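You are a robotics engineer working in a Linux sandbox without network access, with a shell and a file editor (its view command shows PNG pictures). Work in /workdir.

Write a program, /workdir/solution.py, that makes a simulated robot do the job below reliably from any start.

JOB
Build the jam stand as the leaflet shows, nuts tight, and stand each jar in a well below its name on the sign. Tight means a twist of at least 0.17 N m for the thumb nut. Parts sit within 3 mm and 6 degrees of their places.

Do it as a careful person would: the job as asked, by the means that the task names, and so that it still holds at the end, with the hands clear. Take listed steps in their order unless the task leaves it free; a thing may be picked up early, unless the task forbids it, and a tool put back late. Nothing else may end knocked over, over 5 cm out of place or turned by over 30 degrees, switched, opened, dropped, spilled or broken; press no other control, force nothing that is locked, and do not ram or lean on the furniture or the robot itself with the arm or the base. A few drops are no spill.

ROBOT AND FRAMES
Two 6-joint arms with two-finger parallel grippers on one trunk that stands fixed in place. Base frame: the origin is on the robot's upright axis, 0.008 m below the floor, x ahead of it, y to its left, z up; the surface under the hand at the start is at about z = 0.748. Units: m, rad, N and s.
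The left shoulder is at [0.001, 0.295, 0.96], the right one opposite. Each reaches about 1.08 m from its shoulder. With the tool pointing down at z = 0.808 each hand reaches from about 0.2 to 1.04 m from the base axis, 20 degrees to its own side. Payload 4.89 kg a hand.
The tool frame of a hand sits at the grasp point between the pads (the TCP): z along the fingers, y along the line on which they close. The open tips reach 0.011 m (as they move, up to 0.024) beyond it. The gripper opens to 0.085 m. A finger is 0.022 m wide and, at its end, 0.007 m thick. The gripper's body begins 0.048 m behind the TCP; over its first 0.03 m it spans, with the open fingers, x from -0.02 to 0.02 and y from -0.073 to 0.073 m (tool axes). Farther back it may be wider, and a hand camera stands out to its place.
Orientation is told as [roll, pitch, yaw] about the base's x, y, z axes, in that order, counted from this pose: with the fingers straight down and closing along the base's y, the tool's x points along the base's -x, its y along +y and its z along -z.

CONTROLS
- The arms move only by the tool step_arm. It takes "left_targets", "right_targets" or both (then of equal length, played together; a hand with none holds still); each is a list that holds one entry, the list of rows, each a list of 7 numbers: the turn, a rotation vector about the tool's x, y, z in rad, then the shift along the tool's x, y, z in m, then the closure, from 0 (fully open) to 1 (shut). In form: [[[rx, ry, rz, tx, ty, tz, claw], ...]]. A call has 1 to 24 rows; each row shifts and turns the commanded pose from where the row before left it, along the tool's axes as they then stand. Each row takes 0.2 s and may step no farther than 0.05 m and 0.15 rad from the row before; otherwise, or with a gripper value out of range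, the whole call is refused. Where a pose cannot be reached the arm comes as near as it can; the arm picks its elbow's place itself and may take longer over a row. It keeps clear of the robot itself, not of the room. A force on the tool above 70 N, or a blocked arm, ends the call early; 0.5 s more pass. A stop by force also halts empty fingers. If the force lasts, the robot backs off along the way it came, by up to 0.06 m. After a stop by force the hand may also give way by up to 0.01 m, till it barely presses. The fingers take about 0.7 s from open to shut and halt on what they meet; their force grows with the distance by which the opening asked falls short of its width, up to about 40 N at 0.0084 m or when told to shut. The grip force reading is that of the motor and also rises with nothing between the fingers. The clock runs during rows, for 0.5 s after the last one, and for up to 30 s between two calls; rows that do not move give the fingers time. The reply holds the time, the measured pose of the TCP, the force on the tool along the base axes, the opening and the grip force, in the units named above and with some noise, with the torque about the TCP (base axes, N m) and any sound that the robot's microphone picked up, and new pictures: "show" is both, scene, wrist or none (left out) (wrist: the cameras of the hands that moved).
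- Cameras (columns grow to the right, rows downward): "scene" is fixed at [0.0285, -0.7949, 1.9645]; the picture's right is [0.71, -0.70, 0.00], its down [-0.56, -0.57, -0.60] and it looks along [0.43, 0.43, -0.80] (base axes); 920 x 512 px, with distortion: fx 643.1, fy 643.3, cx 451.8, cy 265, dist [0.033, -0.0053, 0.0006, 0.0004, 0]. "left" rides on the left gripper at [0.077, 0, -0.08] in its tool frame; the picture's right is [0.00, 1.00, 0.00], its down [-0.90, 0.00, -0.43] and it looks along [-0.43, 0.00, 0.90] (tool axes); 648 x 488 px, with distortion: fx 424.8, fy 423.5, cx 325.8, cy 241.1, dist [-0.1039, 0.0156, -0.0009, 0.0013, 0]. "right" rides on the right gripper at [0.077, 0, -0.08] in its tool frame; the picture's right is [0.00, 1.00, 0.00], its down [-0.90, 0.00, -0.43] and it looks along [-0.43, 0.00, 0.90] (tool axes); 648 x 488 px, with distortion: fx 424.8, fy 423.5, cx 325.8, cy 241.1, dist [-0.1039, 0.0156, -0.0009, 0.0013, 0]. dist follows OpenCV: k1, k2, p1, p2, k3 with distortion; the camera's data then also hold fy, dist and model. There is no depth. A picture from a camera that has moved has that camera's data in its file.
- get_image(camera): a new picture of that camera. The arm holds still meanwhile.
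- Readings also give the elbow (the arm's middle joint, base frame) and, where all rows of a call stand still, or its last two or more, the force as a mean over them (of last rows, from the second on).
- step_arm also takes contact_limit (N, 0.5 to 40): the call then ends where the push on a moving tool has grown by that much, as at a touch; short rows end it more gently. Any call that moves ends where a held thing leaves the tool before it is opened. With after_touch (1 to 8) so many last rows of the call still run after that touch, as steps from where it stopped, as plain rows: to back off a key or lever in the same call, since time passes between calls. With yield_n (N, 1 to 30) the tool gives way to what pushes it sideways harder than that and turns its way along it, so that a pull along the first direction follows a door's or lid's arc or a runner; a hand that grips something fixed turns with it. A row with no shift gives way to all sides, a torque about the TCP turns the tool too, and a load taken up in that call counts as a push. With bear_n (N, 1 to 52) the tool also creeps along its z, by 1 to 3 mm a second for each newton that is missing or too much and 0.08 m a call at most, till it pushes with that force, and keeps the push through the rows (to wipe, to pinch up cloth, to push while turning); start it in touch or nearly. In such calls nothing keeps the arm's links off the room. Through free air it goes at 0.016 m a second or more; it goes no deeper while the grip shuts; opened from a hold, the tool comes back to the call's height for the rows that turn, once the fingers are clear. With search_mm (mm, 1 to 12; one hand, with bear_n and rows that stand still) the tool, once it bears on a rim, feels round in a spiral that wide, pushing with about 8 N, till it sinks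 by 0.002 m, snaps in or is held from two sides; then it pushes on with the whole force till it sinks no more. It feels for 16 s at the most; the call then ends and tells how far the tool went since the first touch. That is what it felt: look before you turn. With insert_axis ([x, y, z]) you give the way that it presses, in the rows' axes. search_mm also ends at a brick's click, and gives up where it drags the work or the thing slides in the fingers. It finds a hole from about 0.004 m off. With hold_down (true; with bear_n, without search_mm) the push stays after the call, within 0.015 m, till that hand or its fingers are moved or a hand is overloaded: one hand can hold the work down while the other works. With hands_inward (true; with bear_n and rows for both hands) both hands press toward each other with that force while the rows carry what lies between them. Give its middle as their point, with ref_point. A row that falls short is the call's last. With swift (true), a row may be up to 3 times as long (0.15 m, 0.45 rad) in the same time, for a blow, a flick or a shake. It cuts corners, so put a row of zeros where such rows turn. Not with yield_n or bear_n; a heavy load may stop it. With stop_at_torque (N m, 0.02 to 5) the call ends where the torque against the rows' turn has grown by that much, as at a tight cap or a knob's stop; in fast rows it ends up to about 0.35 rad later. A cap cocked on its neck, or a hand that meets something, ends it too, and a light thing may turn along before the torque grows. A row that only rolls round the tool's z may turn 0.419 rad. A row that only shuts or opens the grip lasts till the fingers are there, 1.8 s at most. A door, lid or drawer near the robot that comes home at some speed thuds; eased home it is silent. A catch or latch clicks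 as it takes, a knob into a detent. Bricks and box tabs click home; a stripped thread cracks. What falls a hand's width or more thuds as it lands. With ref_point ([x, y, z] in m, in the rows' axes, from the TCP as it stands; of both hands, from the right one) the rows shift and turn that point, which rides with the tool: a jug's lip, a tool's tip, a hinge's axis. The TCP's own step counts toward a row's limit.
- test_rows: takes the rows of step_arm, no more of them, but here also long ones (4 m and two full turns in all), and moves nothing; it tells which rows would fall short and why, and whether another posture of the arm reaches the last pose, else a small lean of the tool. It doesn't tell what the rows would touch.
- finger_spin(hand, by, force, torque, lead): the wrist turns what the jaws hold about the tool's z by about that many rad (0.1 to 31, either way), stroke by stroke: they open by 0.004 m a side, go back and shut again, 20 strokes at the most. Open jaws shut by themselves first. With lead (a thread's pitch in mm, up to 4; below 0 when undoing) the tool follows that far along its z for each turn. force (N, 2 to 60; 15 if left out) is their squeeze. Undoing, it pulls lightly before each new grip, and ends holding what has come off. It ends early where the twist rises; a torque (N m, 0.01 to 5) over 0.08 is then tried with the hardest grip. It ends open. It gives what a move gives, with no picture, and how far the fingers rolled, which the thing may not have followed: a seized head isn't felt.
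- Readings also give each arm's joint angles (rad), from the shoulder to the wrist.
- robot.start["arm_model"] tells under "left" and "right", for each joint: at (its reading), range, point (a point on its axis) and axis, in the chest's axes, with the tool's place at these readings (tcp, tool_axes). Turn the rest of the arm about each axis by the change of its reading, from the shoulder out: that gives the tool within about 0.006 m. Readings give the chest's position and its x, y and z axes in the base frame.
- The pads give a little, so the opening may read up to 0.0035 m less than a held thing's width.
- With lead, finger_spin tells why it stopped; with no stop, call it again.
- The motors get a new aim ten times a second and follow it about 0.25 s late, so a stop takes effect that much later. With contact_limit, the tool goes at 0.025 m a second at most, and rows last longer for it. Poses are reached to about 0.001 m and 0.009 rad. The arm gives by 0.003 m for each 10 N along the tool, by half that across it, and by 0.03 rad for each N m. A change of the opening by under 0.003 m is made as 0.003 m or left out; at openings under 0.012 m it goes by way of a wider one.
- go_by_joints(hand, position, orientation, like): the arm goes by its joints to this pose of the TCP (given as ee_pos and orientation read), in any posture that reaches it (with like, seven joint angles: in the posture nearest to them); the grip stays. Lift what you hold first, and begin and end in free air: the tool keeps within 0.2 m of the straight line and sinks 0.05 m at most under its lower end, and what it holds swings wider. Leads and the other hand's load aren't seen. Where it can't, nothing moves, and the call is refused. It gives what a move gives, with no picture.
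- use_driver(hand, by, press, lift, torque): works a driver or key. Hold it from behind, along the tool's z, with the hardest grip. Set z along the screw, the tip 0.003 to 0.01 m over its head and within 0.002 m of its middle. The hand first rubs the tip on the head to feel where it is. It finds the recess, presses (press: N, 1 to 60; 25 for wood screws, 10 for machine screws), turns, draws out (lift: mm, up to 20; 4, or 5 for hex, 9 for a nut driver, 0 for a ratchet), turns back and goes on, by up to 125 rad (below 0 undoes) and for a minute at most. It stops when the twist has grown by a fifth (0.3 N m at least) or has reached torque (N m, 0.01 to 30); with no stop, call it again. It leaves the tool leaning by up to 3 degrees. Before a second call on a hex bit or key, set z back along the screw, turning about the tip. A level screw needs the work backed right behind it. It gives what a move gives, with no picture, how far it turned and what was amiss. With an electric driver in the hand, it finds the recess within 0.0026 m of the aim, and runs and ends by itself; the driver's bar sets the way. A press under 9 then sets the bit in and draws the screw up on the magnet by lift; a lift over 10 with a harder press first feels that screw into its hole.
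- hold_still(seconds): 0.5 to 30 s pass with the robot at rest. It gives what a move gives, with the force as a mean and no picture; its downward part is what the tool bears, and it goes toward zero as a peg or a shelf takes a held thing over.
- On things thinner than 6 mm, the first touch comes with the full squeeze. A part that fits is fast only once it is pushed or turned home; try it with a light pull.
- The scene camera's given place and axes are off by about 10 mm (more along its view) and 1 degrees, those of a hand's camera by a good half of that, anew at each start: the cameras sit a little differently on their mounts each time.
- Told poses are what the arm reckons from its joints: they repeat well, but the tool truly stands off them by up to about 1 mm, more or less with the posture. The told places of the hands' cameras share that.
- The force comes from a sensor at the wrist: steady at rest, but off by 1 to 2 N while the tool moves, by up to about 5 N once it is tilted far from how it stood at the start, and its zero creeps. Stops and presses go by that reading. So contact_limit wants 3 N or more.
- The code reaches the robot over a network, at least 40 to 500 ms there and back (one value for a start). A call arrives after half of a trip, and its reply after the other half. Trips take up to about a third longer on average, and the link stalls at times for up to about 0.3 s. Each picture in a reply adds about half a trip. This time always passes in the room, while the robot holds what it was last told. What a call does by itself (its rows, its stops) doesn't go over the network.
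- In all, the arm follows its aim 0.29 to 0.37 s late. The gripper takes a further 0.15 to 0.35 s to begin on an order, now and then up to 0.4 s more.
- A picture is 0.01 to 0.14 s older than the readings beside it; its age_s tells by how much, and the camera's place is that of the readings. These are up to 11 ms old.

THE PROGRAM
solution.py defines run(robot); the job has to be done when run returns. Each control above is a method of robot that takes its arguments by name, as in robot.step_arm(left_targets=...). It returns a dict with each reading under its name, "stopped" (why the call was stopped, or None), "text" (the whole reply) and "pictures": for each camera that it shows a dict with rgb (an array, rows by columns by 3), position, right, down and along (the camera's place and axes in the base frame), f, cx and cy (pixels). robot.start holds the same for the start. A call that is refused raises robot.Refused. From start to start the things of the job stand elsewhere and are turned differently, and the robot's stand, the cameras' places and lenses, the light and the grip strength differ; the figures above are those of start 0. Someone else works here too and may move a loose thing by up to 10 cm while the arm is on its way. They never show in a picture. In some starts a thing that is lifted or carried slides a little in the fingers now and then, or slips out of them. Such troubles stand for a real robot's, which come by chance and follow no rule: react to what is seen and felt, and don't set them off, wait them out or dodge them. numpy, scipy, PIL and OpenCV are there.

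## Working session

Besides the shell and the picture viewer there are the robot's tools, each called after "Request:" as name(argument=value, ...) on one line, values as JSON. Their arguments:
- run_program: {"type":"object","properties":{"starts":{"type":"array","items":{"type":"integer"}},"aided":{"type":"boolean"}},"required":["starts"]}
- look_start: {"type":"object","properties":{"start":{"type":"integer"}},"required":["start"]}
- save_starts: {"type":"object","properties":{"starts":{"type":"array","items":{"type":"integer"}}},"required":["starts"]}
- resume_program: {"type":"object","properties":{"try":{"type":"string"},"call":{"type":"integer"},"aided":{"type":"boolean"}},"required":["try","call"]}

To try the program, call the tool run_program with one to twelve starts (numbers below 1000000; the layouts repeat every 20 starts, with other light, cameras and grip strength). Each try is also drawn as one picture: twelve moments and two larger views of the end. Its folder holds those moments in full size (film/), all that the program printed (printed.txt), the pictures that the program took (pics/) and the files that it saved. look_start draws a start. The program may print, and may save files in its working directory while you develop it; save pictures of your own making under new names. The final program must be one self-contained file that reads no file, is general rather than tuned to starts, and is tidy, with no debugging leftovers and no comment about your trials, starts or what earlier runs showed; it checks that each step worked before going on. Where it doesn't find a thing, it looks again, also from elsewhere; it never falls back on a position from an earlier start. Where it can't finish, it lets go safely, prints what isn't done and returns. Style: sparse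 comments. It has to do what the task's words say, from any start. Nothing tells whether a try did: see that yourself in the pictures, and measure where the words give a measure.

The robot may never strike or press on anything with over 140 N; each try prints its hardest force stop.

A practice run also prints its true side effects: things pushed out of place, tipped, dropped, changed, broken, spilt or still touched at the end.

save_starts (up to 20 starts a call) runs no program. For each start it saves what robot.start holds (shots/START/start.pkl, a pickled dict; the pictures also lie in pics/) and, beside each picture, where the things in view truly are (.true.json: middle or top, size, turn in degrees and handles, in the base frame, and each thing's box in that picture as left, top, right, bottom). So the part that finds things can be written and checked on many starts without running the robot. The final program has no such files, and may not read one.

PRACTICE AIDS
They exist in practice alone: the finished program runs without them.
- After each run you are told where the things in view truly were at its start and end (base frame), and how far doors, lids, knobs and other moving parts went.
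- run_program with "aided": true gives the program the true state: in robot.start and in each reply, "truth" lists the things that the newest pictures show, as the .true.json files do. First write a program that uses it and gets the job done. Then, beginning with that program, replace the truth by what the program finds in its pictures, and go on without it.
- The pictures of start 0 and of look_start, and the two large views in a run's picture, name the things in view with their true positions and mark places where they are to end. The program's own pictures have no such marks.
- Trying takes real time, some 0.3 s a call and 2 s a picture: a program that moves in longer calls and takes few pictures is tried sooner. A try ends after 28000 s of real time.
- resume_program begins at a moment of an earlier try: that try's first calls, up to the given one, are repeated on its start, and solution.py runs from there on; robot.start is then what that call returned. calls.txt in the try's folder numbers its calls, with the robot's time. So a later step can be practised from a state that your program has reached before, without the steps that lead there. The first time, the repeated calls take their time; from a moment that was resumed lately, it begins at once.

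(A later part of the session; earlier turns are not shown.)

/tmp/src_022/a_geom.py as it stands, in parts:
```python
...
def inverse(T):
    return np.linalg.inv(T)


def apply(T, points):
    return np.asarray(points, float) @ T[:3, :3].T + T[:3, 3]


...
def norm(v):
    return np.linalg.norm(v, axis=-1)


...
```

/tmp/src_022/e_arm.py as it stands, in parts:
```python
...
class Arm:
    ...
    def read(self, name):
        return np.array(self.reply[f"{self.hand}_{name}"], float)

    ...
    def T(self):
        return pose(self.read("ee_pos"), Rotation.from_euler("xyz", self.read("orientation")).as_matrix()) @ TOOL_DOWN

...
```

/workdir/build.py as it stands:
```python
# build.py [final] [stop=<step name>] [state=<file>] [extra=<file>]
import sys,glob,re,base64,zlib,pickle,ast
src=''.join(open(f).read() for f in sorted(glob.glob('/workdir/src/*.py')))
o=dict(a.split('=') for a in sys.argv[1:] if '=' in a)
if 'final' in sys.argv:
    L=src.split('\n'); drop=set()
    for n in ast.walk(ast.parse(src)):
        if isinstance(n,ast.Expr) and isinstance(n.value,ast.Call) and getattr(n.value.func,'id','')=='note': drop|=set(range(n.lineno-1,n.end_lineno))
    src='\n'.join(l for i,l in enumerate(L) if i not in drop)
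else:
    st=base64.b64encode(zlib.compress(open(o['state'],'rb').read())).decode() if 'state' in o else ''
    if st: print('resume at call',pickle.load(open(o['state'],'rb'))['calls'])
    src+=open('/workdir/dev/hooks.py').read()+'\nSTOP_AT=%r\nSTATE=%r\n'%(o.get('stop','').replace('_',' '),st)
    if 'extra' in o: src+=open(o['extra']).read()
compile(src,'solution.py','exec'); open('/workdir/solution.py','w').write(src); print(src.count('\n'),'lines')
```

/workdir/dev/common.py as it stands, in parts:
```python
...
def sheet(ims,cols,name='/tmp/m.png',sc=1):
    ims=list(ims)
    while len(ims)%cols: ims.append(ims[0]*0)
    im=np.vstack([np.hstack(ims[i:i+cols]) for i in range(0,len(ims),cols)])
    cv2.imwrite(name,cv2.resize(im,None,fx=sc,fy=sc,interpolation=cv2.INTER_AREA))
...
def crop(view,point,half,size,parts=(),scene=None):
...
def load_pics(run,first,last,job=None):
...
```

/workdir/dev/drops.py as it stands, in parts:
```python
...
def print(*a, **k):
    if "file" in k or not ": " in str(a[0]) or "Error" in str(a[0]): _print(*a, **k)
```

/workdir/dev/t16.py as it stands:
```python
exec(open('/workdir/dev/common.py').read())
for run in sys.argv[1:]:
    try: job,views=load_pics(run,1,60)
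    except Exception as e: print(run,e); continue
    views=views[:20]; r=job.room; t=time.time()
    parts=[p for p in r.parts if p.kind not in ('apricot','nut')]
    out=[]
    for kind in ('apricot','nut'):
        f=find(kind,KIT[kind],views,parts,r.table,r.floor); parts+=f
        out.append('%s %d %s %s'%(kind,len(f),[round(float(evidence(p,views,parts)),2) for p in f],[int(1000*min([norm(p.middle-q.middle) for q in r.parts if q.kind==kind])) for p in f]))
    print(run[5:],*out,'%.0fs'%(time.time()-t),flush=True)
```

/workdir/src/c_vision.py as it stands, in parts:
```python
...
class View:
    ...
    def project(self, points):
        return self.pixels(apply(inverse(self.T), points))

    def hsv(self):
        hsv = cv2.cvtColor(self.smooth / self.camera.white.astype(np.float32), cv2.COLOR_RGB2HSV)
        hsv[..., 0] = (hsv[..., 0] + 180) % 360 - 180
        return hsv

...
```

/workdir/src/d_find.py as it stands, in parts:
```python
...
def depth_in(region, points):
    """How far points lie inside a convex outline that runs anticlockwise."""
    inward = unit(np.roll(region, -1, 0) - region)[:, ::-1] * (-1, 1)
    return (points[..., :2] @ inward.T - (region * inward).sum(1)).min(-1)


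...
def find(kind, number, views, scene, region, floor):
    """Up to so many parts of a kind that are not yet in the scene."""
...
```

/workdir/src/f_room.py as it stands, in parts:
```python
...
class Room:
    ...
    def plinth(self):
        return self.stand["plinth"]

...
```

```bash
cd /workdir && (python dev/t16.py runs/018_* runs/020_* > /tmp/a.txt & python dev/t16.py runs/021_* runs/022_* > /tmp/b.txt; wait; cat /tmp/a.txt /tmp/b.txt); cat dev/t14.py dev/t12.py dev/t11.py
```

```text
018_start1 apricot 2 [0.94, 0.95] [1, 1] nut 4 [0.96, 0.96, 0.97, 0.99] [1, 1, 1, 0] 3s
018_start12 apricot 2 [0.99, 0.97] [0, 0] nut 3 [0.92, 0.93, 0.92] [0, 1, 0] 3s
018_start14 apricot 2 [0.95, 0.96] [0, 1] nut 4 [0.97, 0.98, 1.0, 0.92] [0, 0, 0, 0] 3s
018_start3 apricot 2 [0.98, 0.97] [0, 0] nut 4 [1.0, 0.99, 0.95, 0.93] [0, 1, 0, 0] 3s
runs/018_start4 [Errno 2] No such file or directory: 'runs/018_start4/state_left_cheek.pkl'
018_start5 apricot 2 [0.96, 0.94] [0, 0] nut 4 [0.97, 0.98, 0.96, 0.95] [0, 0, 0, 0] 3s
018_start6 apricot 2 [0.96, 0.91] [1, 1] nut 4 [0.98, 0.98, 0.96, 0.98] [1, 0, 1, 0] 3s
018_start7 apricot 2 [0.97, 0.95] [0, 215] nut 4 [0.99, 0.99, 1.0, 0.99] [0, 0, 0, 0] 3s
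020_start40 apricot 2 [0.93, 0.96] [0, 2] nut 4 [1.0, 0.99, 0.98, 1.0] [0, 0, 0, 0] 3s
020_start42 apricot 2 [0.97, 0.95] [1, 0] nut 4 [0.96, 0.99, 0.99, 0.98] [0, 0, 0, 1] 3s
020_start48 apricot 2 [0.96, 0.93] [0, 0] nut 4 [0.98, 0.98, 0.99, 0.98] [0, 0, 0, 0] 3s
020_start49 apricot 2 [0.99, 0.95] [1, 1] nut 4 [0.96, 0.98, 0.97, 0.95] [1, 1, 1, 1] 2s
020_start50 apricot 2 [0.96, 0.98] [0, 0] nut 4 [0.95, 1.0, 0.99, 1.0] [0, 0, 0, 0] 3s
020_start51 apricot 2 [0.96, 0.97] [0, 1] nut 4 [1.0, 0.98, 0.9, 0.91] [0, 0, 0, 0] 3s
020_start55 apricot 2 [0.91, 0.97] [0, 0] nut 4 [0.97, 0.98, 0.95, 0.95] [0, 0, 0, 0] 3s
020_start56 apricot 2 [0.98, 0.99] [0, 0] nut 4 [0.97, 0.98, 0.97, 0.99] [0, 0, 0, 0] 3s
021_start41 apricot 2 [0.97, 0.98] [0, 0] nut 4 [0.93, 0.97, 0.96, 0.97] [0, 0, 0, 0] 3s
021_start47 apricot 2 [0.96, 0.95] [0, 0] nut 4 [0.98, 0.98, 0.95, 0.98] [0, 0, 0, 0] 3s
021_start52 apricot 2 [0.98, 0.97] [0, 0] nut 4 [0.97, 0.98, 0.97, 0.98] [0, 0, 0, 0] 3s
021_start53 apricot 2 [0.92, 0.93] [0, 1] nut 4 [0.96, 1.0, 0.95, 0.97] [1, 0, 2, 1] 3s
021_start57 apricot 2 [0.98, 0.97] [0, 0] nut 4 [0.95, 0.99, 0.98, 0.93] [0, 0, 0, 0] 3s
021_start58 apricot 2 [0.96, 0.95] [1, 1] nut 4 [0.96, 0.98, 0.97, 0.98] [0, 0, 0, 0] 3s
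021_start59 apricot 2 [0.95, 0.98] [0, 0] nut 4 [0.97, 1.0, 0.97, 0.98] [0, 0, 0, 0] 3s
021_start60 apricot 2 [0.98, 0.99] [1, 0] nut 4 [0.96, 1.0, 1.0, 1.0] [1, 1, 1, 1] 3s
022_start62 apricot 2 [0.95, 0.95] [0, 0] nut 4 [0.95, 0.96, 1.0, 0.98] [0, 0, 0, 0] 3s
022_start69 apricot 2 [0.96, 0.98] [0, 0] nut 4 [0.95, 0.99, 0.97, 0.93] [0, 0, 0, 0] 3s
022_start71 apricot 2 [0.93, 0.97] [0, 0] nut 4 [1.0, 0.98, 0.94, 0.98] [0, 0, 0, 0] 2s
022_start73 apricot 2 [0.97, 0.96] [0, 305] nut 4 [0.97, 0.98, 0.97, 0.94] [0, 0, 0, 0] 3s
022_start75 apricot 2 [0.93, 0.95] [0, 1] nut 4 [0.95, 0.99, 0.97, 0.95] [0, 0, 0, 0] 3s
022_start76 apricot 2 [0.96, 0.96] [0, 0] nut 4 [0.98, 0.97, 0.89, 0.97] [0, 0, 0, 0] 3s
022_start78 apricot 2 [0.94, 0.93] [0, 0] nut 4 [0.95, 1.0, 0.97, 0.98] [1, 1, 1, 1] 3s
022_start80 apricot 2 [0.97, 0.96] [0, 0] nut 4 [0.99, 0.98, 1.0, 0.99] [0, 0, 0, 0] 2s
exec(open('/workdir/dev/common.py').read())
for run in sys.argv[1:]:
    job=load_state(run+'/state_left_cheek.pkl'); r=job.room; out=[]
    st=pickle.load(open(run+'/state_left_cheek.pkl','rb')); job.jar_order=st.get('jar_order',job.jar_order)
    for a in r.arms: put_arm(a,a.home)
    for name,kind,place in job.steps():
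        for i in range(3):
            try: p=job.choose(kind,place)
            except Trouble as e: out.append(kind+':NONE'); break
            out.append('%s%s%.0f'%(kind[:2],'>'*(p.place is not place),p.cost)); p.part.T=p.place()
            if p.place is place: r.loose.remove(p.part); r.stand[name]=p.part; break
    print(run[5:],' '.join(out),flush=True)
# low routes drawn from above
exec(open('/workdir/dev/common.py').read())
ims=[]
for run in sys.argv[1:]:
    im=None; out=[]
    for name,kind,_ in load_state(run+'/state_left_cheek.pkl').steps():
        try: job=load_state(run+'/state_%s.pkl'%name.replace(' ','_'))
        except FileNotFoundError: break
        r=job.room; place=[s[2] for s in job.steps() if s[0]==name][0]
        px=lambda p:((np.array([0.8,1.15])-p[...,1::-1])/0.0025)
        if im is None:
            im=np.full((320,640,3),255,np.uint8); cv2.polylines(im,[px(r.table).astype(np.int32)],True,(0,0,0))
            for p in r.scene:
                for poly,_ in outlines(p,px): cv2.polylines(im,[poly],True,(120,120,120))
        for a in r.arms: put_arm(a,a.home)
        t=time.time(); plan=job.choose(kind,place); a,p=plan.arm,plan.part; t1=time.time()
        put_arm(a,shifted(p.T@plan.pick@plan.grip,(0.025 if kind in RACKED else .014)*UP),p.shape.width); a.load,a.grip=p,plan.grip
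        poses=r.low_route(a,shifted(plan.place()@plan.put@a.grip,(ENTRY[kind]+HOVER)*UP))
        out.append('%s %s %.1f/%.1f'%(kind[:3],poses and len(poses),t1-t,time.time()-t1))
        for T in poses or []:
            q=(T@inverse(a.grip))[:3,3]; h=np.clip((q[2]-r.floor)/0.12,0,1)
            cv2.circle(im,tuple(px(q).astype(int).tolist()),2,(0,int(200*(1-h)),int(255*h)),-1)
    print(out); ims.append(im)
sheet(ims,2)
exec(open('/workdir/dev/common.py').read())
if '-v' in sys.argv: note=print
ims=[]
for f in [a for a in sys.argv[1:] if a[0]!='-']:
    part,views,r=load_lost(f); t=time.time(); scene=r.scene
    pk=[part.T[:3,3]] if 'close' in f else list(itertools.islice(Volume(part.kind,views,r,part.middle,0.35).peaks(),3)); t1=time.time()
    p=find_fallen(part.kind,views,r,pk[0]) if pk else None
    print(f[5:],part.kind,np.array(pk[:1]).round(2).tolist(),p and (p.middle.round(4).tolist(),p.T[2,:3].round(2).tolist(),float(round(evidence(p,views,scene),2))),'%.1f %.1f'%(t1-t,time.time()-t1))
    ims+=[crop(v,p.middle if p else pk[0] if pk else part.middle,part.shape.radius*(1.2 if p else 2),190,[p] if p else [],scene) for v in ((views*4)[:4] if '-4' in sys.argv else views[1:3])]
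sheet(ims,8)
```

```bash
cd /workdir && cat > /tmp/q.py <<'E'
exec(open('/workdir/dev/common.py').read())
note=print
job,views=load_pics('runs/018_start12',1,60); views=views[:20]; r=job.room
parts=[p for p in r.parts if p.kind not in ('nut',)]
print([p.middle for p in r.parts if p.kind=='nut'])
f=find('nut',4,views,parts,r.table,r.floor)
m=[q for q in r.parts if q.kind=='nut' and min(norm(q.middle-p.middle) for p in f)>0.01]
ims=[]
for q in m:
  print(depth_in(r.table,q.middle))
  for v in views:
    a=v.project(q.middle)
    if (a>0).all() and (a<v.size).all(): ims.append(crop(v,q.middle,0.04,200,[q],parts)); print(v.hsv()[int(a[1])-4,int(a[0])+4])
sheet(ims,6)
E
python /tmp/q.py
```

```text
[array([0.77, 0.58, 0.75]), array([0.77, 0.52, 0.75]), array([0.94, 0.41, 0.75])]
  find nut [0.77 0.52 0.75] 0.92
  find nut [0.77 0.58 0.75] 0.93
  find nut [0.94 0.41 0.75] 0.92Traceback (most recent call last):
  File "/tmp/q.py", line 14, in <module>
    sheet(ims,6)
    ~~~~~^^^^^^^
  File "<string>", line 26, in sheet
    return _nx.concatenate(arrs, 0, dtype=dtype, casting=casting)
           ~~~~~~~~~~~~~~~^^^^^^^^^^^^^^^^^^^^^^^^^^^^^^^^^^^^^^^
ValueError: need at least one array to concatenate
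```

```bash
cd /workdir && cat > /tmp/q.py <<'E'
exec(open('/workdir/dev/common.py').read())
note=print
j2,_=load_pics('runs/021_start52',1,0)
print([p.middle for p in j2.room.parts if p.kind=='nut'], j2.room.plinth.middle)
job,views=load_pics('runs/018_start12',1,60); views=views[:20]; r=job.room
print([p.middle for p in r.parts if p.kind=='nut'], r.plinth.middle)
D=r.plinth.T@inverse(j2.room.plinth.T)
ims=[]
for p in j2.room.parts:
  if p.kind=='nut':
    m=apply(D,p.middle)
    if min(norm(q.middle-m) for q in r.parts)>0.02:
      print(m,depth_in(r.table,m))
      for v in views:
        a=v.project(m)
        if (a>0).all() and (a<v.size).all(): ims.append(crop(v,m,0.08,200)); print(v.hsv()[int(a[1]),int(a[0])], v.free[int(a[1]),int(a[0])])
sheet(ims,6)
E
python /tmp/q.py; grep -n "nut" runs/018_start12/log.txt | head -20 | cut -c1-200
```

```text
[array([0.77, 0.59, 0.75]), array([0.94, 0.41, 0.75]), array([0.76, 0.52, 0.75]), array([0.59, 0.32, 0.75])] [0.84 0.09 0.75]
[array([0.77, 0.58, 0.75]), array([0.77, 0.52, 0.75]), array([0.94, 0.41, 0.75])] [0.84 0.09 0.75]
[0.59 0.32 0.75] -0.0421338451383485
[43.64  0.7   0.82] 1
[40.9   0.86  0.36] 1
[41.21  0.76  0.52] 1
[42.4   0.72  0.76] 1
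[24.67  0.24  0.22] 0
[62.84  0.44  0.95] 1
[101.84   0.19   1.07] 1
15:  find nut [0.77 0.58 0.75] 0.94
16:  find nut [0.77 0.52 0.75] 0.99
17:  find nut [0.94 0.41 0.75] 0.96
18:survey [('plinth', [0.8362, 0.0866, 0.7447], np.float64(0.99)), ('shelf', [0.7864, 0.3158, 0.7449], np.float64(0.96)), ('shelf', [0.752, 0.4247, 0.7448], np.float64(0.93)), ('strawberry', [0.7262, 
20:  fallen nut [0.77 0.58 0.76] [0. 0. 1.] 1.0
21:  fallen nut [0.77 0.52 0.76] [0. 0. 1.] 0.98
22:  fallen nut [0.86 0.43 0.76] [-0.04 -0.02  1.  ] 0.3
23:  fallen nut [0.77 0.58 0.76] [ 0.79 -0.6  -0.09] 0.58
24:  fallen nut [0.77 0.52 0.76] [ 0.96 -0.27 -0.  ] 0.55
25:  fallen nut [0.77 0.58 0.76] [ 0.79 -0.6  -0.12] 0.57
26:  fallen nut [0.77 0.58 0.76] [-0. -0. -1.] 0.92
27:  fallen nut [0.77 0.52 0.76] [-0.  0. -1.] 0.97
28:  fallen nut [0.86 0.43 0.77] [ 0.05 -0.01 -1.  ] 0.42
```

View /tmp/m.png

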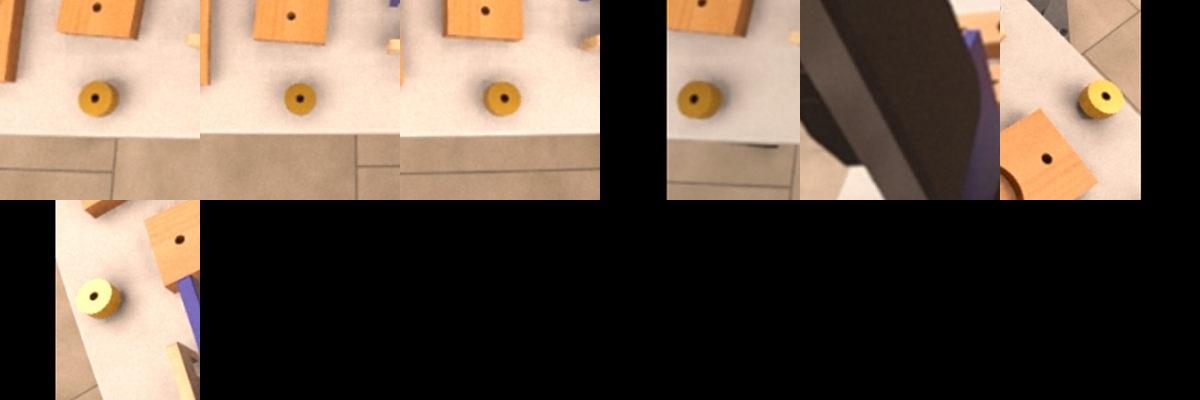

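```bash
cd /workdir && (timeout 560 python dev/t14.py runs/021_* > /tmp/a.txt 2>&1 & timeout 560 python dev/t14.py runs/022_* > /tmp/b.txt 2>&1; wait; cat /tmp/a.txt /tmp/b.txt)
```

```text
021_start41 ch1 ch0 ra17 sh1 nu9 nu>35 nu9 sh1 nu>36 nu11 nu>35 nu9 si1 bl1 go4 ap4 st4 bl1 go2 ap2 st2
021_start47 ch1 ch0 ra18 sh1 nu9 nu9 sh1 nu9 nu9 si1 ap1 go3 bl3 st3 go1 ap2 bl2 st2
021_start52 ch3 ch0 ra17 sh1 nu9 nu9 sh1 nu9 nu>39 nu>39 nu13 si3 go2 bl3 st1 ap5 go1 bl2 st1 ap2
021_start53 ch1 ch0 ra17 sh0 nu9 nu9 sh0 nu9 nu9 si1 ap1 go3 st3 bl3 ap1 go2 st2 bl2
021_start57 ch1 ch0 ra17 sh1 nu9 nu9 sh10 nu9 nu9 si1 go1 ap3 st3 bl3 st1 ap2 go2 bl2
021_start58 ch2 ch0 ra17 sh8 nu9 nu9 sh1 nu9 nu14 si4 bl1 st2 ap3 go5 ap1 bl4 st2 go2
021_start59 ch1 ch0 ra17 sh1 nu9 nu9 sh16 nu9 nu14 si1 bl1 go3 st1 ap5 bl1 st1 go2 ap2
021_start60 ch1 ch0 rail:NONE sh0 nu9 nu9 sh1 nu9 nu>35 nu9 si1 bl1 go3 st1 ap5 st1 go1 bl3 ap3
022_start62 ch2 ch0 ra17 sh1 nu9 nu>35 nu9 sh9 nu9 nu>35 nu9 si10 bl1 ap1 go5 st5 go8 ap3 st2 bl2
022_start69 ch2 ch0 ra17 sh1 nu9 nu>36 nu9 sh1 nu9 nu>35 nu9 si10 bl2 go3 ap5 st3 go1 bl2 ap2 st2
022_start71 ch1 ch0 ra18 sh0 nu9 nu9 sh1 nu9 nu>35 nu9 si2 go1 ap3 bl3 st4 go1 bl3 ap2 st2
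022_start73 ch1 ch0 ra17 sh0 nu9 nu9 sh0 nu9 nu9 si1 ap1 go3 st3 bl3 apricot:NONE go1 st1 bl2
022_start75 ch1 ch0 ra16 sh1 nu9 nu12 sh1 nu14 nu>35 nu9 si1 bl1 go3 ap3 st3 ap1 go2 st2 bl2
022_start76 ch3 ch3 ra18 sh1 nu9 nu9 sh0 nu9 nu13 si2 bl1 ap1 go5 st3 go1 ap2 bl3 st2
022_start78 ch2 ch0 ra17 sh8 nu9 nu9 sh1 nu9 nu>35 nu>35 nu9 si4 bl1 st1 ap3 go5 ap1 bl4 st2 go2
022_start80 ch1 ch0 ra16 sh0 nu9 nu9 sh1 nu9 nu>35 nu9 si1 bl1 go3 st1 ap5 st1 go1 bl3 ap3
```

```bash
cd /workdir && timeout 560 python dev/t12.py runs/022_start80 runs/022_start76 runs/021_start52 runs/021_start47
```

```text
['che 35 0.1/0.3', 'che 20 0.0/0.2', 'rai 24 0.3/0.2', 'she 34 0.0/0.2', 'nut 26 0.1/0.2', 'nut 55 0.3/0.2']
['che 31 0.1/0.2', 'che 30 0.1/0.2', 'rai 31 0.3/0.2', 'she 30 0.0/0.5', 'nut 34 0.1/0.2', 'nut 52 0.2/0.3', 'she 39 0.0/0.7', 'nut 35 0.0/0.2', 'nut None 0.0/1.3', 'sig 35 0.1/0.2', 'str 44 0.2/0.2', 'apr 36 0.1/0.2', 'goo 42 0.5/0.2', 'bla 52 0.2/0.2', 'str 40 0.1/0.2', 'apr 46 0.1/0.2', 'goo 51 0.1/0.2', 'bla 76 0.1/0.3']
['che 33 0.1/0.2', 'che 18 0.0/0.2', 'rai 21 0.3/0.1', 'she 36 0.0/0.2', 'nut 23 0.1/0.2', 'nut 47 0.0/0.4', 'she 38 0.0/0.3', 'nut 33 0.0/0.2', 'nut 7 0.8/0.1', 'sig 31 0.1/0.2', 'str 47 0.1/0.2', 'apr 52 0.2/0.2', 'goo 34 0.1/0.2', 'bla 36 0.2/0.2', 'str 51 0.0/0.2', 'apr 47 0.1/0.2', 'goo 24 0.1/0.2', 'bla 33 0.1/0.2']
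['che 38 0.1/0.8', 'che 18 0.0/0.2', 'rai 22 0.3/0.1', 'she 30 0.1/0.2', 'nut 28 0.1/0.2', 'nut 48 0.0/0.2', 'she 45 0.0/0.3', 'nut 37 0.0/0.2', 'nut 59 0.0/0.3', 'sig 30 0.1/0.2', 'str 50 0.3/0.2', 'apr 39 0.3/0.2', 'goo 38 0.2/0.2', 'bla 36 0.2/0.2', 'str 61 0.1/0.2', 'apr 37 0.1/0.2', 'goo 35 0.0/0.2', 'bla 38 0.1/0.2']
```

```bash
cd /workdir && cat > /tmp/q.py <<'E'
exec(open('/workdir/dev/common.py').read())
note=print
job,views=load_pics('runs/021_start60',1,60); views=views[:20]; r=job.room
print([(p.kind,p.middle,p.T[2,:3],p.strayed) for p in r.parts if p.kind in ('rail','sign')])
parts=[p for p in r.parts if p.kind not in ('rail',)]
f=find('rail',1,views,parts,r.table,r.floor+0.003)
E
python /tmp/q.py; python build.py; rm -rf /tmp/src_023; cp -r src /tmp/src_023; df -h /workdir | tail -1
```

```text
[('sign', array([ 0.51, -0.07,  0.79]), array([0., 0., 1.]), False)]
  find rail [ 0.55 -0.07  0.76] 0.03
  find rail [ 0.47 -0.07  0.76] 0.76
2207 lines
/dev/vda        252G  7.8G   74G  10% /
```

Request:
run_program(starts=[96,100,84,93,87,83,85,86])

```text
start 96: the program ran to its end; ended at 2594 s after 825 calls; force stops 0; side effects: none; picture: runs/023_start96/film.png
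truly, at the start (base frame, m): stand plinth middle [0.754, -0.045, 0.755], turned -93.0 degrees; stepped cheek middle [0.751, -0.312, 0.818], turned -92.0 degrees; stepped cheek middle [0.753, -0.258, 0.818], turned -92.0 degrees; cross rail middle [0.575, -0.039, 0.763], turned -88.0 degrees; jam sign middle [0.615, -0.037, 0.793], turned -88.0 degrees; jar shelf middle [0.732, 0.177, 0.752], turned 2.0 degrees; jar shelf middle [0.765, 0.322, 0.752], turned -5.0 degrees; gooseberry jar middle [0.545, -0.313, 0.769], turned -109.0 degrees; apricot jar middle [0.91, -0.278, 0.769], turned -163.0 degrees; strawberry jar middle [0.708, -0.504, 0.769], turned -12.0 degrees; blackberry jar middle [0.565, -0.231, 0.769], turned 62.0 degrees; blackberry jar middle [0.533, -0.475, 0.769], turned -145.0 degrees; strawberry jar middle [0.879, -0.512, 0.769], turned -34.0 degrees; apricot jar middle [0.624, -0.396, 0.769], turned -156.0 degrees; gooseberry jar middle [0.761, -0.401, 0.769], turned -102.0 degrees; thumb nut middle [0.536, 0.297, 0.753], turned -38.0 degrees
truly, at the end (base frame, m): stand plinth middle [0.754, -0.045, 0.755], turned -93.0 degrees; stepped cheek middle [0.747, -0.174, 0.821], turned -93.0 degrees; stepped cheek middle [0.761, 0.085, 0.821], turned -93.0 degrees; cross rail middle [0.678, -0.04, 0.789], turned -93.0 degrees; jam sign middle [0.83, -0.049, 0.904], turned -93.0 degrees; jar shelf middle [0.699, -0.041, 0.81], turned -93.0 degrees; jar shelf middle [0.775, -0.045, 0.86], turned -93.0 degrees; gooseberry jar middle [0.699, -0.068, 0.833], turned -93.0 degrees; strawberry jar middle [0.78, 0.036, 0.883], turned -45.0 degrees; blackberry jar middle [0.771, -0.127, 0.883], turned 59.0 degrees; blackberry jar middle [0.695, -0.122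, 0.833], turned -73.0 degrees; strawberry jar middle [0.703, 0.04, 0.833], turned 38.0 degrees; apricot jar middle [0.701, -0.014, 0.833], turned -79.0 degrees; gooseberry jar middle [0.774, -0.072, 0.883], turned -31.0 degrees; thumb nut middle [0.692, -0.171, 0.825], turned -86.0 degrees; thumb nut middle [0.706, 0.089, 0.825], turned -171.0 degrees
lower left nut: the nut slipped out of the fingers
upper shelf: the shelf slipped out of the fingers
The stand is built and stocked.

start 100: the program ran to its end; ended at 1762 s after 490 calls; force stops 1, the hardest at 88 N; side effects: tm shelf2 is still touched; tm nut3 is still touched; picture: runs/023_start100/film.png
truly, at the start (base frame, m): stand plinth middle [0.731, -0.107, 0.744], turned -80.0 degrees; stepped cheek middle [0.74, -0.422, 0.807], turned -123.0 degrees; stepped cheek middle [0.77, -0.377, 0.807], turned -123.0 degrees; cross rail middle [0.474, -0.068, 0.752], turned -91.0 degrees; jam sign middle [0.514, -0.068, 0.782], turned -91.0 degrees; jar shelf middle [0.702, 0.13, 0.741], turned -3.0 degrees; jar shelf middle [0.76, 0.363, 0.741], turned 106.0 degrees; gooseberry jar middle [0.479, -0.32, 0.758], turned 98.0 degrees; apricot jar middle [0.517, -0.57, 0.758], turned 154.0 degrees; strawberry jar middle [0.5, -0.399, 0.758], turned -168.0 degrees; blackberry jar middle [0.575, -0.343, 0.758], turned 24.0 degrees; blackberry jar middle [0.622, -0.581, 0.758], turned -113.0 degrees; strawberry jar middle [0.579, -0.421, 0.758], turned -55.0 degrees; apricot jar middle [0.858, -0.535, 0.758], turned 174.0 degrees; gooseberry jar middle [0.729, -0.569, 0.758], turned 174.0 degrees; thumb nut middle [0.505, 0.402, 0.742], turned 73.0 degrees
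truly, at the end (base frame, m): stand plinth middle [0.7, -0.053, 0.744], turned -72.0 degrees; stepped cheek middle [0.741, -0.176, 0.816], turned -72.0 degrees; stepped cheek middle [0.661, 0.071, 0.816], turned -72.0 degrees; cross rail middle [0.627, -0.077, 0.79], turned -72.0 degrees; jam sign middle [0.513, -0.068, 0.782], turned -90.0 degrees; jar shelf middle [0.648, -0.069, 0.809], turned -72.0 degrees; jar shelf middle [0.724, -0.045, 0.854], turned 108.0 degrees; gooseberry jar middle [0.479, -0.32, 0.758], turned 98.0 degrees; apricot jar middle [0.517, -0.57, 0.758], turned 154.0 degrees; strawberry jar middle [0.5, -0.399, 0.758], turned -168.0 degrees; blackberry jar middle [0.575, -0.343, 0.758], turned 24.0 degrees; blackberry jar middle [0.622, -0.581, 0.758], turned -113.0 degrees; strawberry jar middle [0.579, -0.421, 0.758], turned -55.0 degrees; apricot jar middle [0.858, -0.535, 0.758], turned 174.0 degrees; gooseberry jar middle [0.729, -0.569, 0.758], turned 174.0 degrees; thumb nut middle [0.505, 0.402, 0.742], turned 73.0 degrees
rail: the rail or something beside it was in the fingers' way
upper left nut: the nut came off its stud
upper left nut: the stand is not where it was
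upper left nut: the stand is not where it was
upper left nut: the stand is not where it was
upper left nut: the stand is not where it was
upper left nut: the stand is not where it was
Stopped: the upper left nut could not be fitted
the left arm was stopped on its way
Not done: upper left nut, upper right nut, sign, upper blackberry jar, upper gooseberry jar, upper strawberry jar, upper apricot jar, lower strawberry jar, lower gooseberry jar, lower blackberry jar, lower apricot jar

start 84: the program ran to its end; ended at 2453 s after 803 calls; force stops 0; side effects: none; picture: runs/023_start84/film.png
truly, at the start (base frame, m): stand plinth middle [0.837, 0.158, 0.758], turned 80.0 degrees; stepped cheek middle [0.81, -0.155, 0.82], turned -75.0 degrees; stepped cheek middle [0.797, -0.102, 0.82], turned -75.0 degrees; cross rail middle [0.625, 0.139, 0.766], turned -84.0 degrees; jam sign middle [0.665, 0.143, 0.795], turned -84.0 degrees; jar shelf middle [0.783, 0.388, 0.755], turned 7.0 degrees; jar shelf middle [0.812, 0.629, 0.755], turned -109.0 degrees; gooseberry jar middle [0.678, -0.053, 0.772], turned -88.0 degrees; apricot jar middle [0.783, -0.363, 0.772], turned 38.0 degrees; strawberry jar middle [0.655, -0.269, 0.772], turned 122.0 degrees; blackberry jar middle [0.598, 0.025, 0.772], turned -88.0 degrees; blackberry jar middle [0.607, -0.133, 0.772], turned 42.0 degrees; strawberry jar middle [1.037, -0.051, 0.772], turned 107.0 degrees; apricot jar middle [0.799, -0.273, 0.772], turned -137.0 degrees; gooseberry jar middle [0.951, -0.256, 0.772], turned 169.0 degrees; thumb nut middle [0.657, 0.582, 0.756], turned -65.0 degrees
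truly, at the end (base frame, m): stand plinth middle [0.837, 0.158, 0.758], turned 80.0 degrees; stepped cheek middle [0.815, 0.031, 0.823], turned 80.0 degrees; stepped cheek middle [0.859, 0.287, 0.823], turned 80.0 degrees; jam sign middle [0.763, 0.172, 0.906], turned 80.0 degrees; jar shelf middle [0.892, 0.148, 0.813], turned 80.0 degrees; jar shelf middle [0.816, 0.162, 0.863], turned -100.0 degrees; gooseberry jar middle [0.821, 0.188, 0.886], turned -69.0 degrees; apricot jar middle [0.887, 0.121, 0.836], turned 132.0 degrees; strawberry jar middle [0.802, 0.081, 0.886], turned 6.0 degrees; blackberry jar middle [0.83, 0.241, 0.886], turned -9.0 degrees; blackberry jar middle [0.905, 0.228, 0.836], turned 109.0 degrees; strawberry jar middle [0.878, 0.068, 0.836], turned -171.0 degrees; apricot jar middle [0.812, 0.135, 0.886], turned 138.0 degrees; gooseberry jar middle [0.897, 0.175, 0.836], turned -97.0 degrees; thumb nut middle [0.839, 0.29, 0.878], turned -109.0 degrees; thumb nut middle [0.869, 0.021, 0.828], turned 150.0 degrees
The stand is built and stocked.

start 93: the program ran to its end; ended at 2350 s after 763 calls; force stops 0; side effects: none; picture: runs/023_start93/film.png
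truly, at the start (base frame, m): stand plinth middle [0.701, -0.023, 0.753], turned -91.0 degrees; stepped cheek middle [0.706, -0.299, 0.816], turned -77.0 degrees; stepped cheek middle [0.694, -0.246, 0.816], turned -77.0 degrees; cross rail middle [0.489, -0.09, 0.761], turned -86.0 degrees; jam sign middle [0.529, -0.087, 0.791], turned -86.0 degrees; jar shelf middle [0.599, 0.203, 0.75], turned 6.0 degrees; jar shelf middle [0.608, 0.295, 0.75], turned 0.0 degrees; gooseberry jar middle [0.448, -0.277, 0.767], turned -96.0 degrees; apricot jar middle [0.439, -0.191, 0.767], turned 173.0 degrees; strawberry jar middle [0.508, -0.367, 0.767], turned 87.0 degrees; blackberry jar middle [0.612, -0.41, 0.767], turned -8.0 degrees; blackberry jar middle [0.589, -0.523, 0.767], turned -169.0 degrees; strawberry jar middle [0.719, -0.512, 0.767], turned 84.0 degrees; apricot jar middle [0.686, -0.373, 0.767], turned -1.0 degrees; gooseberry jar middle [0.852, -0.384, 0.767], turned -30.0 degrees; thumb nut middle [0.633, 0.437, 0.751], turned 96.0 degrees
truly, at the end (base frame, m): stand plinth middle [0.7, -0.023, 0.753], turned -91.0 degrees; stepped cheek middle [0.697, -0.153, 0.819], turned -91.0 degrees; stepped cheek middle [0.703, 0.107, 0.819], turned -91.0 degrees; cross rail middle [0.624, -0.021, 0.787], turned -91.0 degrees; jam sign middle [0.776, -0.024, 0.902], turned -91.0 degrees; jar shelf middle [0.645, -0.022, 0.808], turned -91.0 degrees; jar shelf middle [0.72, -0.023, 0.858], turned -91.0 degrees; gooseberry jar middle [0.719, -0.049, 0.881], turned -25.0 degrees; apricot jar middle [0.721, 0.004, 0.881], turned -158.0 degrees; strawberry jar middle [0.722, 0.058, 0.881], turned 70.0 degrees; blackberry jar middle [0.718, -0.103, 0.881],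 turned 65.0 degrees; blackberry jar middle [0.644, -0.103, 0.831], turned -80.0 degrees; strawberry jar middle [0.647, 0.06, 0.831], turned 158.0 degrees; apricot jar middle [0.646, 0.006, 0.831], turned 43.0 degrees; gooseberry jar middle [0.645, -0.048, 0.831], turned 30.0 degrees; thumb nut middle [0.642, -0.152, 0.823], turned 32.0 degrees
The stand is built and stocked.

start 87: the program ran to its end; ended at 2670 s after 819 calls; force stops 0; side effects: none; picture: runs/023_start87/film.png
truly, at the start (base frame, m): stand plinth middle [0.745, -0.078, 0.74], turned -99.0 degrees; stepped cheek middle [0.805, -0.354, 0.802], turned -96.0 degrees; stepped cheek middle [0.81, -0.301, 0.802], turned -96.0 degrees; cross rail middle [0.52, -0.066, 0.748], turned -91.0 degrees; jam sign middle [0.56, -0.066, 0.777], turned -91.0 degrees; jar shelf middle [0.729, 0.152, 0.737], turned -4.0 degrees; jar shelf middle [0.643, 0.241, 0.737], turned -2.0 degrees; gooseberry jar middle [0.535, -0.297, 0.754], turned -29.0 degrees; apricot jar middle [0.448, -0.313, 0.754], turned -170.0 degrees; strawberry jar middle [0.504, -0.422, 0.754], turned -137.0 degrees; blackberry jar middle [0.854, -0.482, 0.754], turned -128.0 degrees; blackberry jar middle [0.455, -0.17, 0.754], turned 143.0 degrees; strawberry jar middle [0.667, -0.571, 0.754], turned -129.0 degrees; apricot jar middle [0.664, -0.31, 0.754], turned -121.0 degrees; gooseberry jar middle [0.612, -0.398, 0.754], turned 139.0 degrees; thumb nut middle [0.57, 0.354, 0.738], turned 0.0 degrees
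truly, at the end (base frame, m): stand plinth middle [0.745, -0.078, 0.74], turned -99.0 degrees; stepped cheek middle [0.725, -0.206, 0.805], turned -99.0 degrees; stepped cheek middle [0.764, 0.05, 0.805], turned -99.0 degrees; cross rail middle [0.67, -0.066, 0.774], turned -99.0 degrees; jam sign middle [0.82, -0.09, 0.888], turned -98.0 degrees; jar shelf middle [0.69, -0.07, 0.795], turned -99.0 degrees; jar shelf middle [0.766, -0.081, 0.845], turned -99.0 degrees; gooseberry jar middle [0.761, -0.106, 0.868], turned 22.0 degrees; apricot jar middle [0.694, -0.043, 0.818], turned -120.0 degrees; strawberry jar middle [0.779, 0.0, 0.868], turned -148.0 degrees; blackberry jar middle [0.677, -0.15, 0.818], turned -59.0 degrees; blackberry jar middle [0.753, -0.161, 0.868], turned 177.0 degrees; strawberry jar middle [0.702, 0.011, 0.818], turned -48.0 degrees; apricot jar middle [0.77, -0.053, 0.868], turned -102.0 degrees; gooseberry jar middle [0.686, -0.096, 0.818], turned 175.0 degrees; thumb nut middle [0.671, -0.198, 0.81], turned -83.0 degrees
lower right nut: the nut slipped out of the fingers
lower right nut: the nut was not between the fingers
The stand is built and stocked.

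start 83: the program ran to its end; ended at 2701 s after 796 calls; force stops 0; side effects: none; picture: runs/023_start83/film.png
truly, at the start (base frame, m): stand plinth middle [0.743, -0.017, 0.757], turned -90.0 degrees; stepped cheek middle [0.767, -0.276, 0.819], turned -90.0 degrees; stepped cheek middle [0.767, -0.222, 0.819], turned -90.0 degrees; cross rail middle [0.541, 0.0, 0.765], turned -85.0 degrees; jam sign middle [0.58, 0.004, 0.794], turned -85.0 degrees; jar shelf middle [0.689, 0.208, 0.754], turned -4.0 degrees; jar shelf middle [0.666, 0.328, 0.754], turned -1.0 degrees; gooseberry jar middle [0.53, -0.201, 0.771], turned 42.0 degrees; apricot jar middle [0.586, -0.284, 0.771], turned -16.0 degrees; strawberry jar middle [0.581, -0.456, 0.771], turned 142.0 degrees; blackberry jar middle [0.711, -0.346, 0.771], turned -81.0 degrees; blackberry jar middle [0.481, -0.421, 0.771], turned 93.0 degrees; strawberry jar middle [0.616, -0.373, 0.771], turned 73.0 degrees; apricot jar middle [0.86, -0.397, 0.771], turned 29.0 degrees; gooseberry jar middle [0.685, -0.442, 0.771], turned -34.0 degrees; thumb nut middle [0.625, 0.486, 0.755], turned 104.0 degrees
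truly, at the end (base frame, m): stand plinth middle [0.743, -0.017, 0.757], turned -90.0 degrees; stepped cheek middle [0.743, -0.147, 0.822], turned -90.0 degrees; stepped cheek middle [0.743, 0.112, 0.822], turned -90.0 degrees; cross rail middle [0.667, -0.017, 0.791], turned -90.0 degrees; jam sign middle [0.819, -0.018, 0.905], turned -90.0 degrees; jar shelf middle [0.688, -0.017, 0.812], turned -90.0 degrees; jar shelf middle [0.764, -0.017, 0.862], turned -90.0 degrees; gooseberry jar middle [0.764, -0.044, 0.885], turned 56.0 degrees; apricot jar middle [0.764, 0.01, 0.885], turned -18.0 degrees; strawberry jar middle [0.688, 0.064, 0.835], turned -141.0 degrees; blackberry jar middle [0.764, -0.098, 0.885], turned -20.0 degrees; blackberry jar middle [0.688, -0.097, 0.835], turned 167.0 degrees; strawberry jar middle [0.764, 0.065, 0.885], turned 56.0 degrees; apricot jar middle [0.688, 0.011, 0.835], turned 75.0 degrees; gooseberry jar middle [0.688, -0.043, 0.835], turned 41.0 degrees; thumb nut middle [0.764, 0.112, 0.877], turned 62.0 degrees
The stand is built and stocked.

start 85: the program ran to its end; ended at 2590 s after 818 calls; force stops 0; side effects: none; picture: runs/023_start85/film.png
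truly, at the start (base frame, m): stand plinth middle [0.829, -0.188, 0.756], turned -99.0 degrees; stepped cheek middle [0.856, -0.497, 0.818], turned -88.0 degrees; stepped cheek middle [0.854, -0.443, 0.818], turned -88.0 degrees; cross rail middle [0.632, -0.185, 0.764], turned -89.0 degrees; jam sign middle [0.672, -0.184, 0.793], turned -89.0 degrees; jar shelf middle [0.778, 0.059, 0.753], turned -6.0 degrees; jar shelf middle [0.744, 0.155, 0.753], turned -4.0 degrees; gooseberry jar middle [0.53, -0.302, 0.77], turned -42.0 degrees; apricot jar middle [0.562, -0.387, 0.77], turned -174.0 degrees; strawberry jar middle [0.681, -0.659, 0.77], turned 132.0 degrees; blackberry jar middle [0.642, -0.428, 0.77], turned 11.0 degrees; blackberry jar middle [0.561, -0.521, 0.77], turned 47.0 degrees; strawberry jar middle [0.609, -0.642, 0.77], turned 168.0 degrees; apricot jar middle [0.694, -0.571, 0.77], turned -48.0 degrees; gooseberry jar middle [0.892, -0.593, 0.77], turned 61.0 degrees; thumb nut middle [0.699, 0.234, 0.754], turned 65.0 degrees
truly, at the end (base frame, m): stand plinth middle [0.829, -0.188, 0.756], turned -99.0 degrees; stepped cheek middle [0.809, -0.316, 0.821], turned -99.0 degrees; stepped cheek middle [0.849, -0.059, 0.821], turned -99.0 degrees; cross rail middle [0.754, -0.176, 0.79], turned -99.0 degrees; jam sign middle [0.904, -0.199, 0.904], turned -99.0 degrees; jar shelf middle [0.775, -0.18, 0.811], turned 81.0 degrees; jar shelf middle [0.85, -0.191, 0.861], turned 81.0 degrees; gooseberry jar middle [0.846, -0.218, 0.884], turned -110.0 degrees; apricot jar middle [0.854, -0.165, 0.884], turned 131.0 degrees; strawberry jar middle [0.862, -0.111, 0.884], turned 92.0 degrees; blackberry jar middle [0.837, -0.271, 0.884],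 turned 62.0 degrees; blackberry jar middle [0.762, -0.26, 0.834], turned 126.0 degrees; strawberry jar middle [0.787, -0.1, 0.834], turned -111.0 degrees; apricot jar middle [0.78, -0.153, 0.834], turned -12.0 degrees; gooseberry jar middle [0.771, -0.206, 0.834], turned 127.0 degrees; thumb nut middle [0.755, -0.307, 0.826], turned 9.0 degrees
lower left nut: the nut was not between the fingers
The stand is built and stocked.

start 86: the program ran to its end; ended at 2358 s after 759 calls; force stops 0; side effects: none; picture: runs/023_start86/film.png
truly, at the start (base frame, m): stand plinth middle [0.783, 0.062, 0.754], turned -86.0 degrees; stepped cheek middle [0.907, -0.211, 0.816], turned -59.0 degrees; stepped cheek middle [0.879, -0.165, 0.816], turned -59.0 degrees; cross rail middle [0.504, 0.096, 0.757], turned -84.0 degrees; jam sign middle [0.598, 0.079, 0.791], turned -89.0 degrees; jar shelf middle [0.654, 0.53, 0.751], turned -15.0 degrees; jar shelf middle [0.717, 0.387, 0.751], turned 10.0 degrees; gooseberry jar middle [0.646, -0.31, 0.768], turned 164.0 degrees; apricot jar middle [0.555, -0.22, 0.768], turned -41.0 degrees; strawberry jar middle [0.627, -0.236, 0.768], turned -173.0 degrees; blackberry jar middle [0.685, -0.151, 0.768], turned 8.0 degrees; blackberry jar middle [0.889, -0.39, 0.768], turned -80.0 degrees; strawberry jar middle [0.566, -0.362, 0.768], turned -162.0 degrees; apricot jar middle [0.674, -0.43, 0.768], turned 6.0 degrees; gooseberry jar middle [0.784, -0.343, 0.768], turned -179.0 degrees; thumb nut middle [0.856, 0.277, 0.752], turned -32.0 degrees
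truly, at the end (base frame, m): stand plinth middle [0.783, 0.062, 0.754], turned -86.0 degrees; stepped cheek middle [0.792, -0.068, 0.819], turned -86.0 degrees; stepped cheek middle [0.775, 0.191, 0.819], turned -86.0 degrees; cross rail middle [0.707, 0.057, 0.788], turned -86.0 degrees; jam sign middle [0.859, 0.067, 0.902], turned -86.0 degrees; jar shelf middle [0.804, 0.064, 0.859], turned -86.0 degrees; jar shelf middle [0.729, 0.058, 0.809], turned -86.0 degrees; gooseberry jar middle [0.73, 0.031, 0.832], turned -174.0 degrees; apricot jar middle [0.802, 0.091, 0.882], turned 6.0 degrees; strawberry jar middle [0.799, 0.145, 0.882], turned -168.0 degrees; blackberry jar middle [0.81, -0.017, 0.882], turned 42.0 degrees; blackberry jar middle [0.734, -0.023, 0.832], turned -17.0 degrees; strawberry jar middle [0.723, 0.139, 0.832], turned -96.0 degrees; apricot jar middle [0.726, 0.085, 0.832], turned 84.0 degrees; gooseberry jar middle [0.805, 0.037, 0.882], turned -113.0 degrees; thumb nut middle [0.795, 0.193, 0.874], turned -26.0 degrees
The stand is built and stocked.
```

```bash
cd /workdir/runs/023_start100 && grep -n -A60 "^-- upper left nut call" log.txt | grep -v "^[0-9]*-     \." | cut -c1-260 | head -70; ls *.jpg | tail -5
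```

```text
197:-- upper left nut call 395 cpu 59
198-== nut left cost 10.0 tilt 0 [ 0.    0.   26.93]  t 1337.8
199-pick nut left evidence 0.97 [ 0.32 -0.96  0.06]
200-  closed 0.0248 [ 1.2  -0.7   0.6   0.05  0.2  -0.01] 25.1
201-  stand [ 1.21 -0.71] 0.8147
202-  gauge 3 slid [ 0.61 -0.34 -0.58] [ 0.01 -0.38  0.01] ev [0.91] 0.87
203-    held at 8.5
204-    held at 6.4
205-  spin [-1.06  0.21 30.26] fingers rolled: 18.326 | strokes: 7
206-  nut at [-0.45  1.48  4.91] ev 0.92
207-  spin [-1.25  0.46 32.26] fingers rolled: 15.708 | strokes: 6
208-  nut at [-0.69  1.45  2.67] ev 0.95
209-  spin [-0.35  1.21 32.46] fingers rolled: 12.584 | strokes: 7
210-  nut at [-0.84  0.73  1.02] ev 0.39
211-!! upper left nut the nut came off its stud
212-  found 451 nut [0.728, 0.024, 0.864] [-0. -0.  1.] 0.83
213--- upper left nut 451 call 451 cpu 70
214-== nut left cost 19.1 tilt 0 [ 0.    0.   26.93]  t 1654.8
215-pick nut left evidence 0.92 [ 0.18 -0.08  0.08]
216-  closed 0.0244 [2.1  1.2  0.9  0.12 0.18 0.06] 24.7
217-  stand [0.68 4.73] 0.2989
218-  stand [ 2.87 15.88] 0.2347
219-  stand [ 14.94 -31.69] 0.1903
220-  stand [ 5.51 40.01] 0.1891
221-!! upper left nut the stand is not where it was
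222-  stand [0.54 5.06] 0.2957
223-  stand [ 2.86 15.82] 0.2189
224-  stand [ 14.95 -32.18] 0.1749
225-  stand [52.29 24.03] 0.2137
226-!! upper left nut the stand is not where it was
227-  stand [0.47 4.74] 0.2863
228-  stand [ 2.77 15.93] 0.232
229-  stand [ 15.02 -32.04] 0.2069
230-  stand [53.11 24.67] 0.1992
231-!! upper left nut the stand is not where it was
232-  stand [0.37 5.  ] 0.2847
233-  stand [ 2.51 15.97] 0.2107
234-  stand [ 14.44 -31.67] 0.1886
235-  stand [ 5.55 40.26] 0.1808
236-!! upper left nut the stand is not where it was
237-  stand [0.58 4.98] 0.2869
238-  stand [ 3.14 16.43] 0.2541
239-  stand [ 15.32 -31.51] 0.1784
240-  stand [-0.1  37.54] 0.1684
241-!! upper left nut the stand is not where it was
242-.1
243-right_joint angles: [-0.747, -0.194, 0.0, 1.852, 1.662, 1.574, -0.752]
244-right_elbow: [0.0048, -0.359, 1.377]
245-left joints allow a turn about the tool's z of: [3.142, -2.967]
246-chest position: [-0.0001, -0.0003, 0.9599]
247-chest axes: [[1.0, -0.0001, 0.0002], [0.0001, 1.0, 0.0004], [-0.0002, -0.0004, 1.0]]
248-stops so far: 1, the hardest at 88 N
249-stopped in row 13 (left hand): the force on the tool passed its limit at 88 N (the readings are from after the stop); the commanded pose is now the measured one
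v0347_placed.jpg
v0364_shelf.jpg
v0395_placed.jpg
v0410_nut.jpg
v0431_spin.jpg
```

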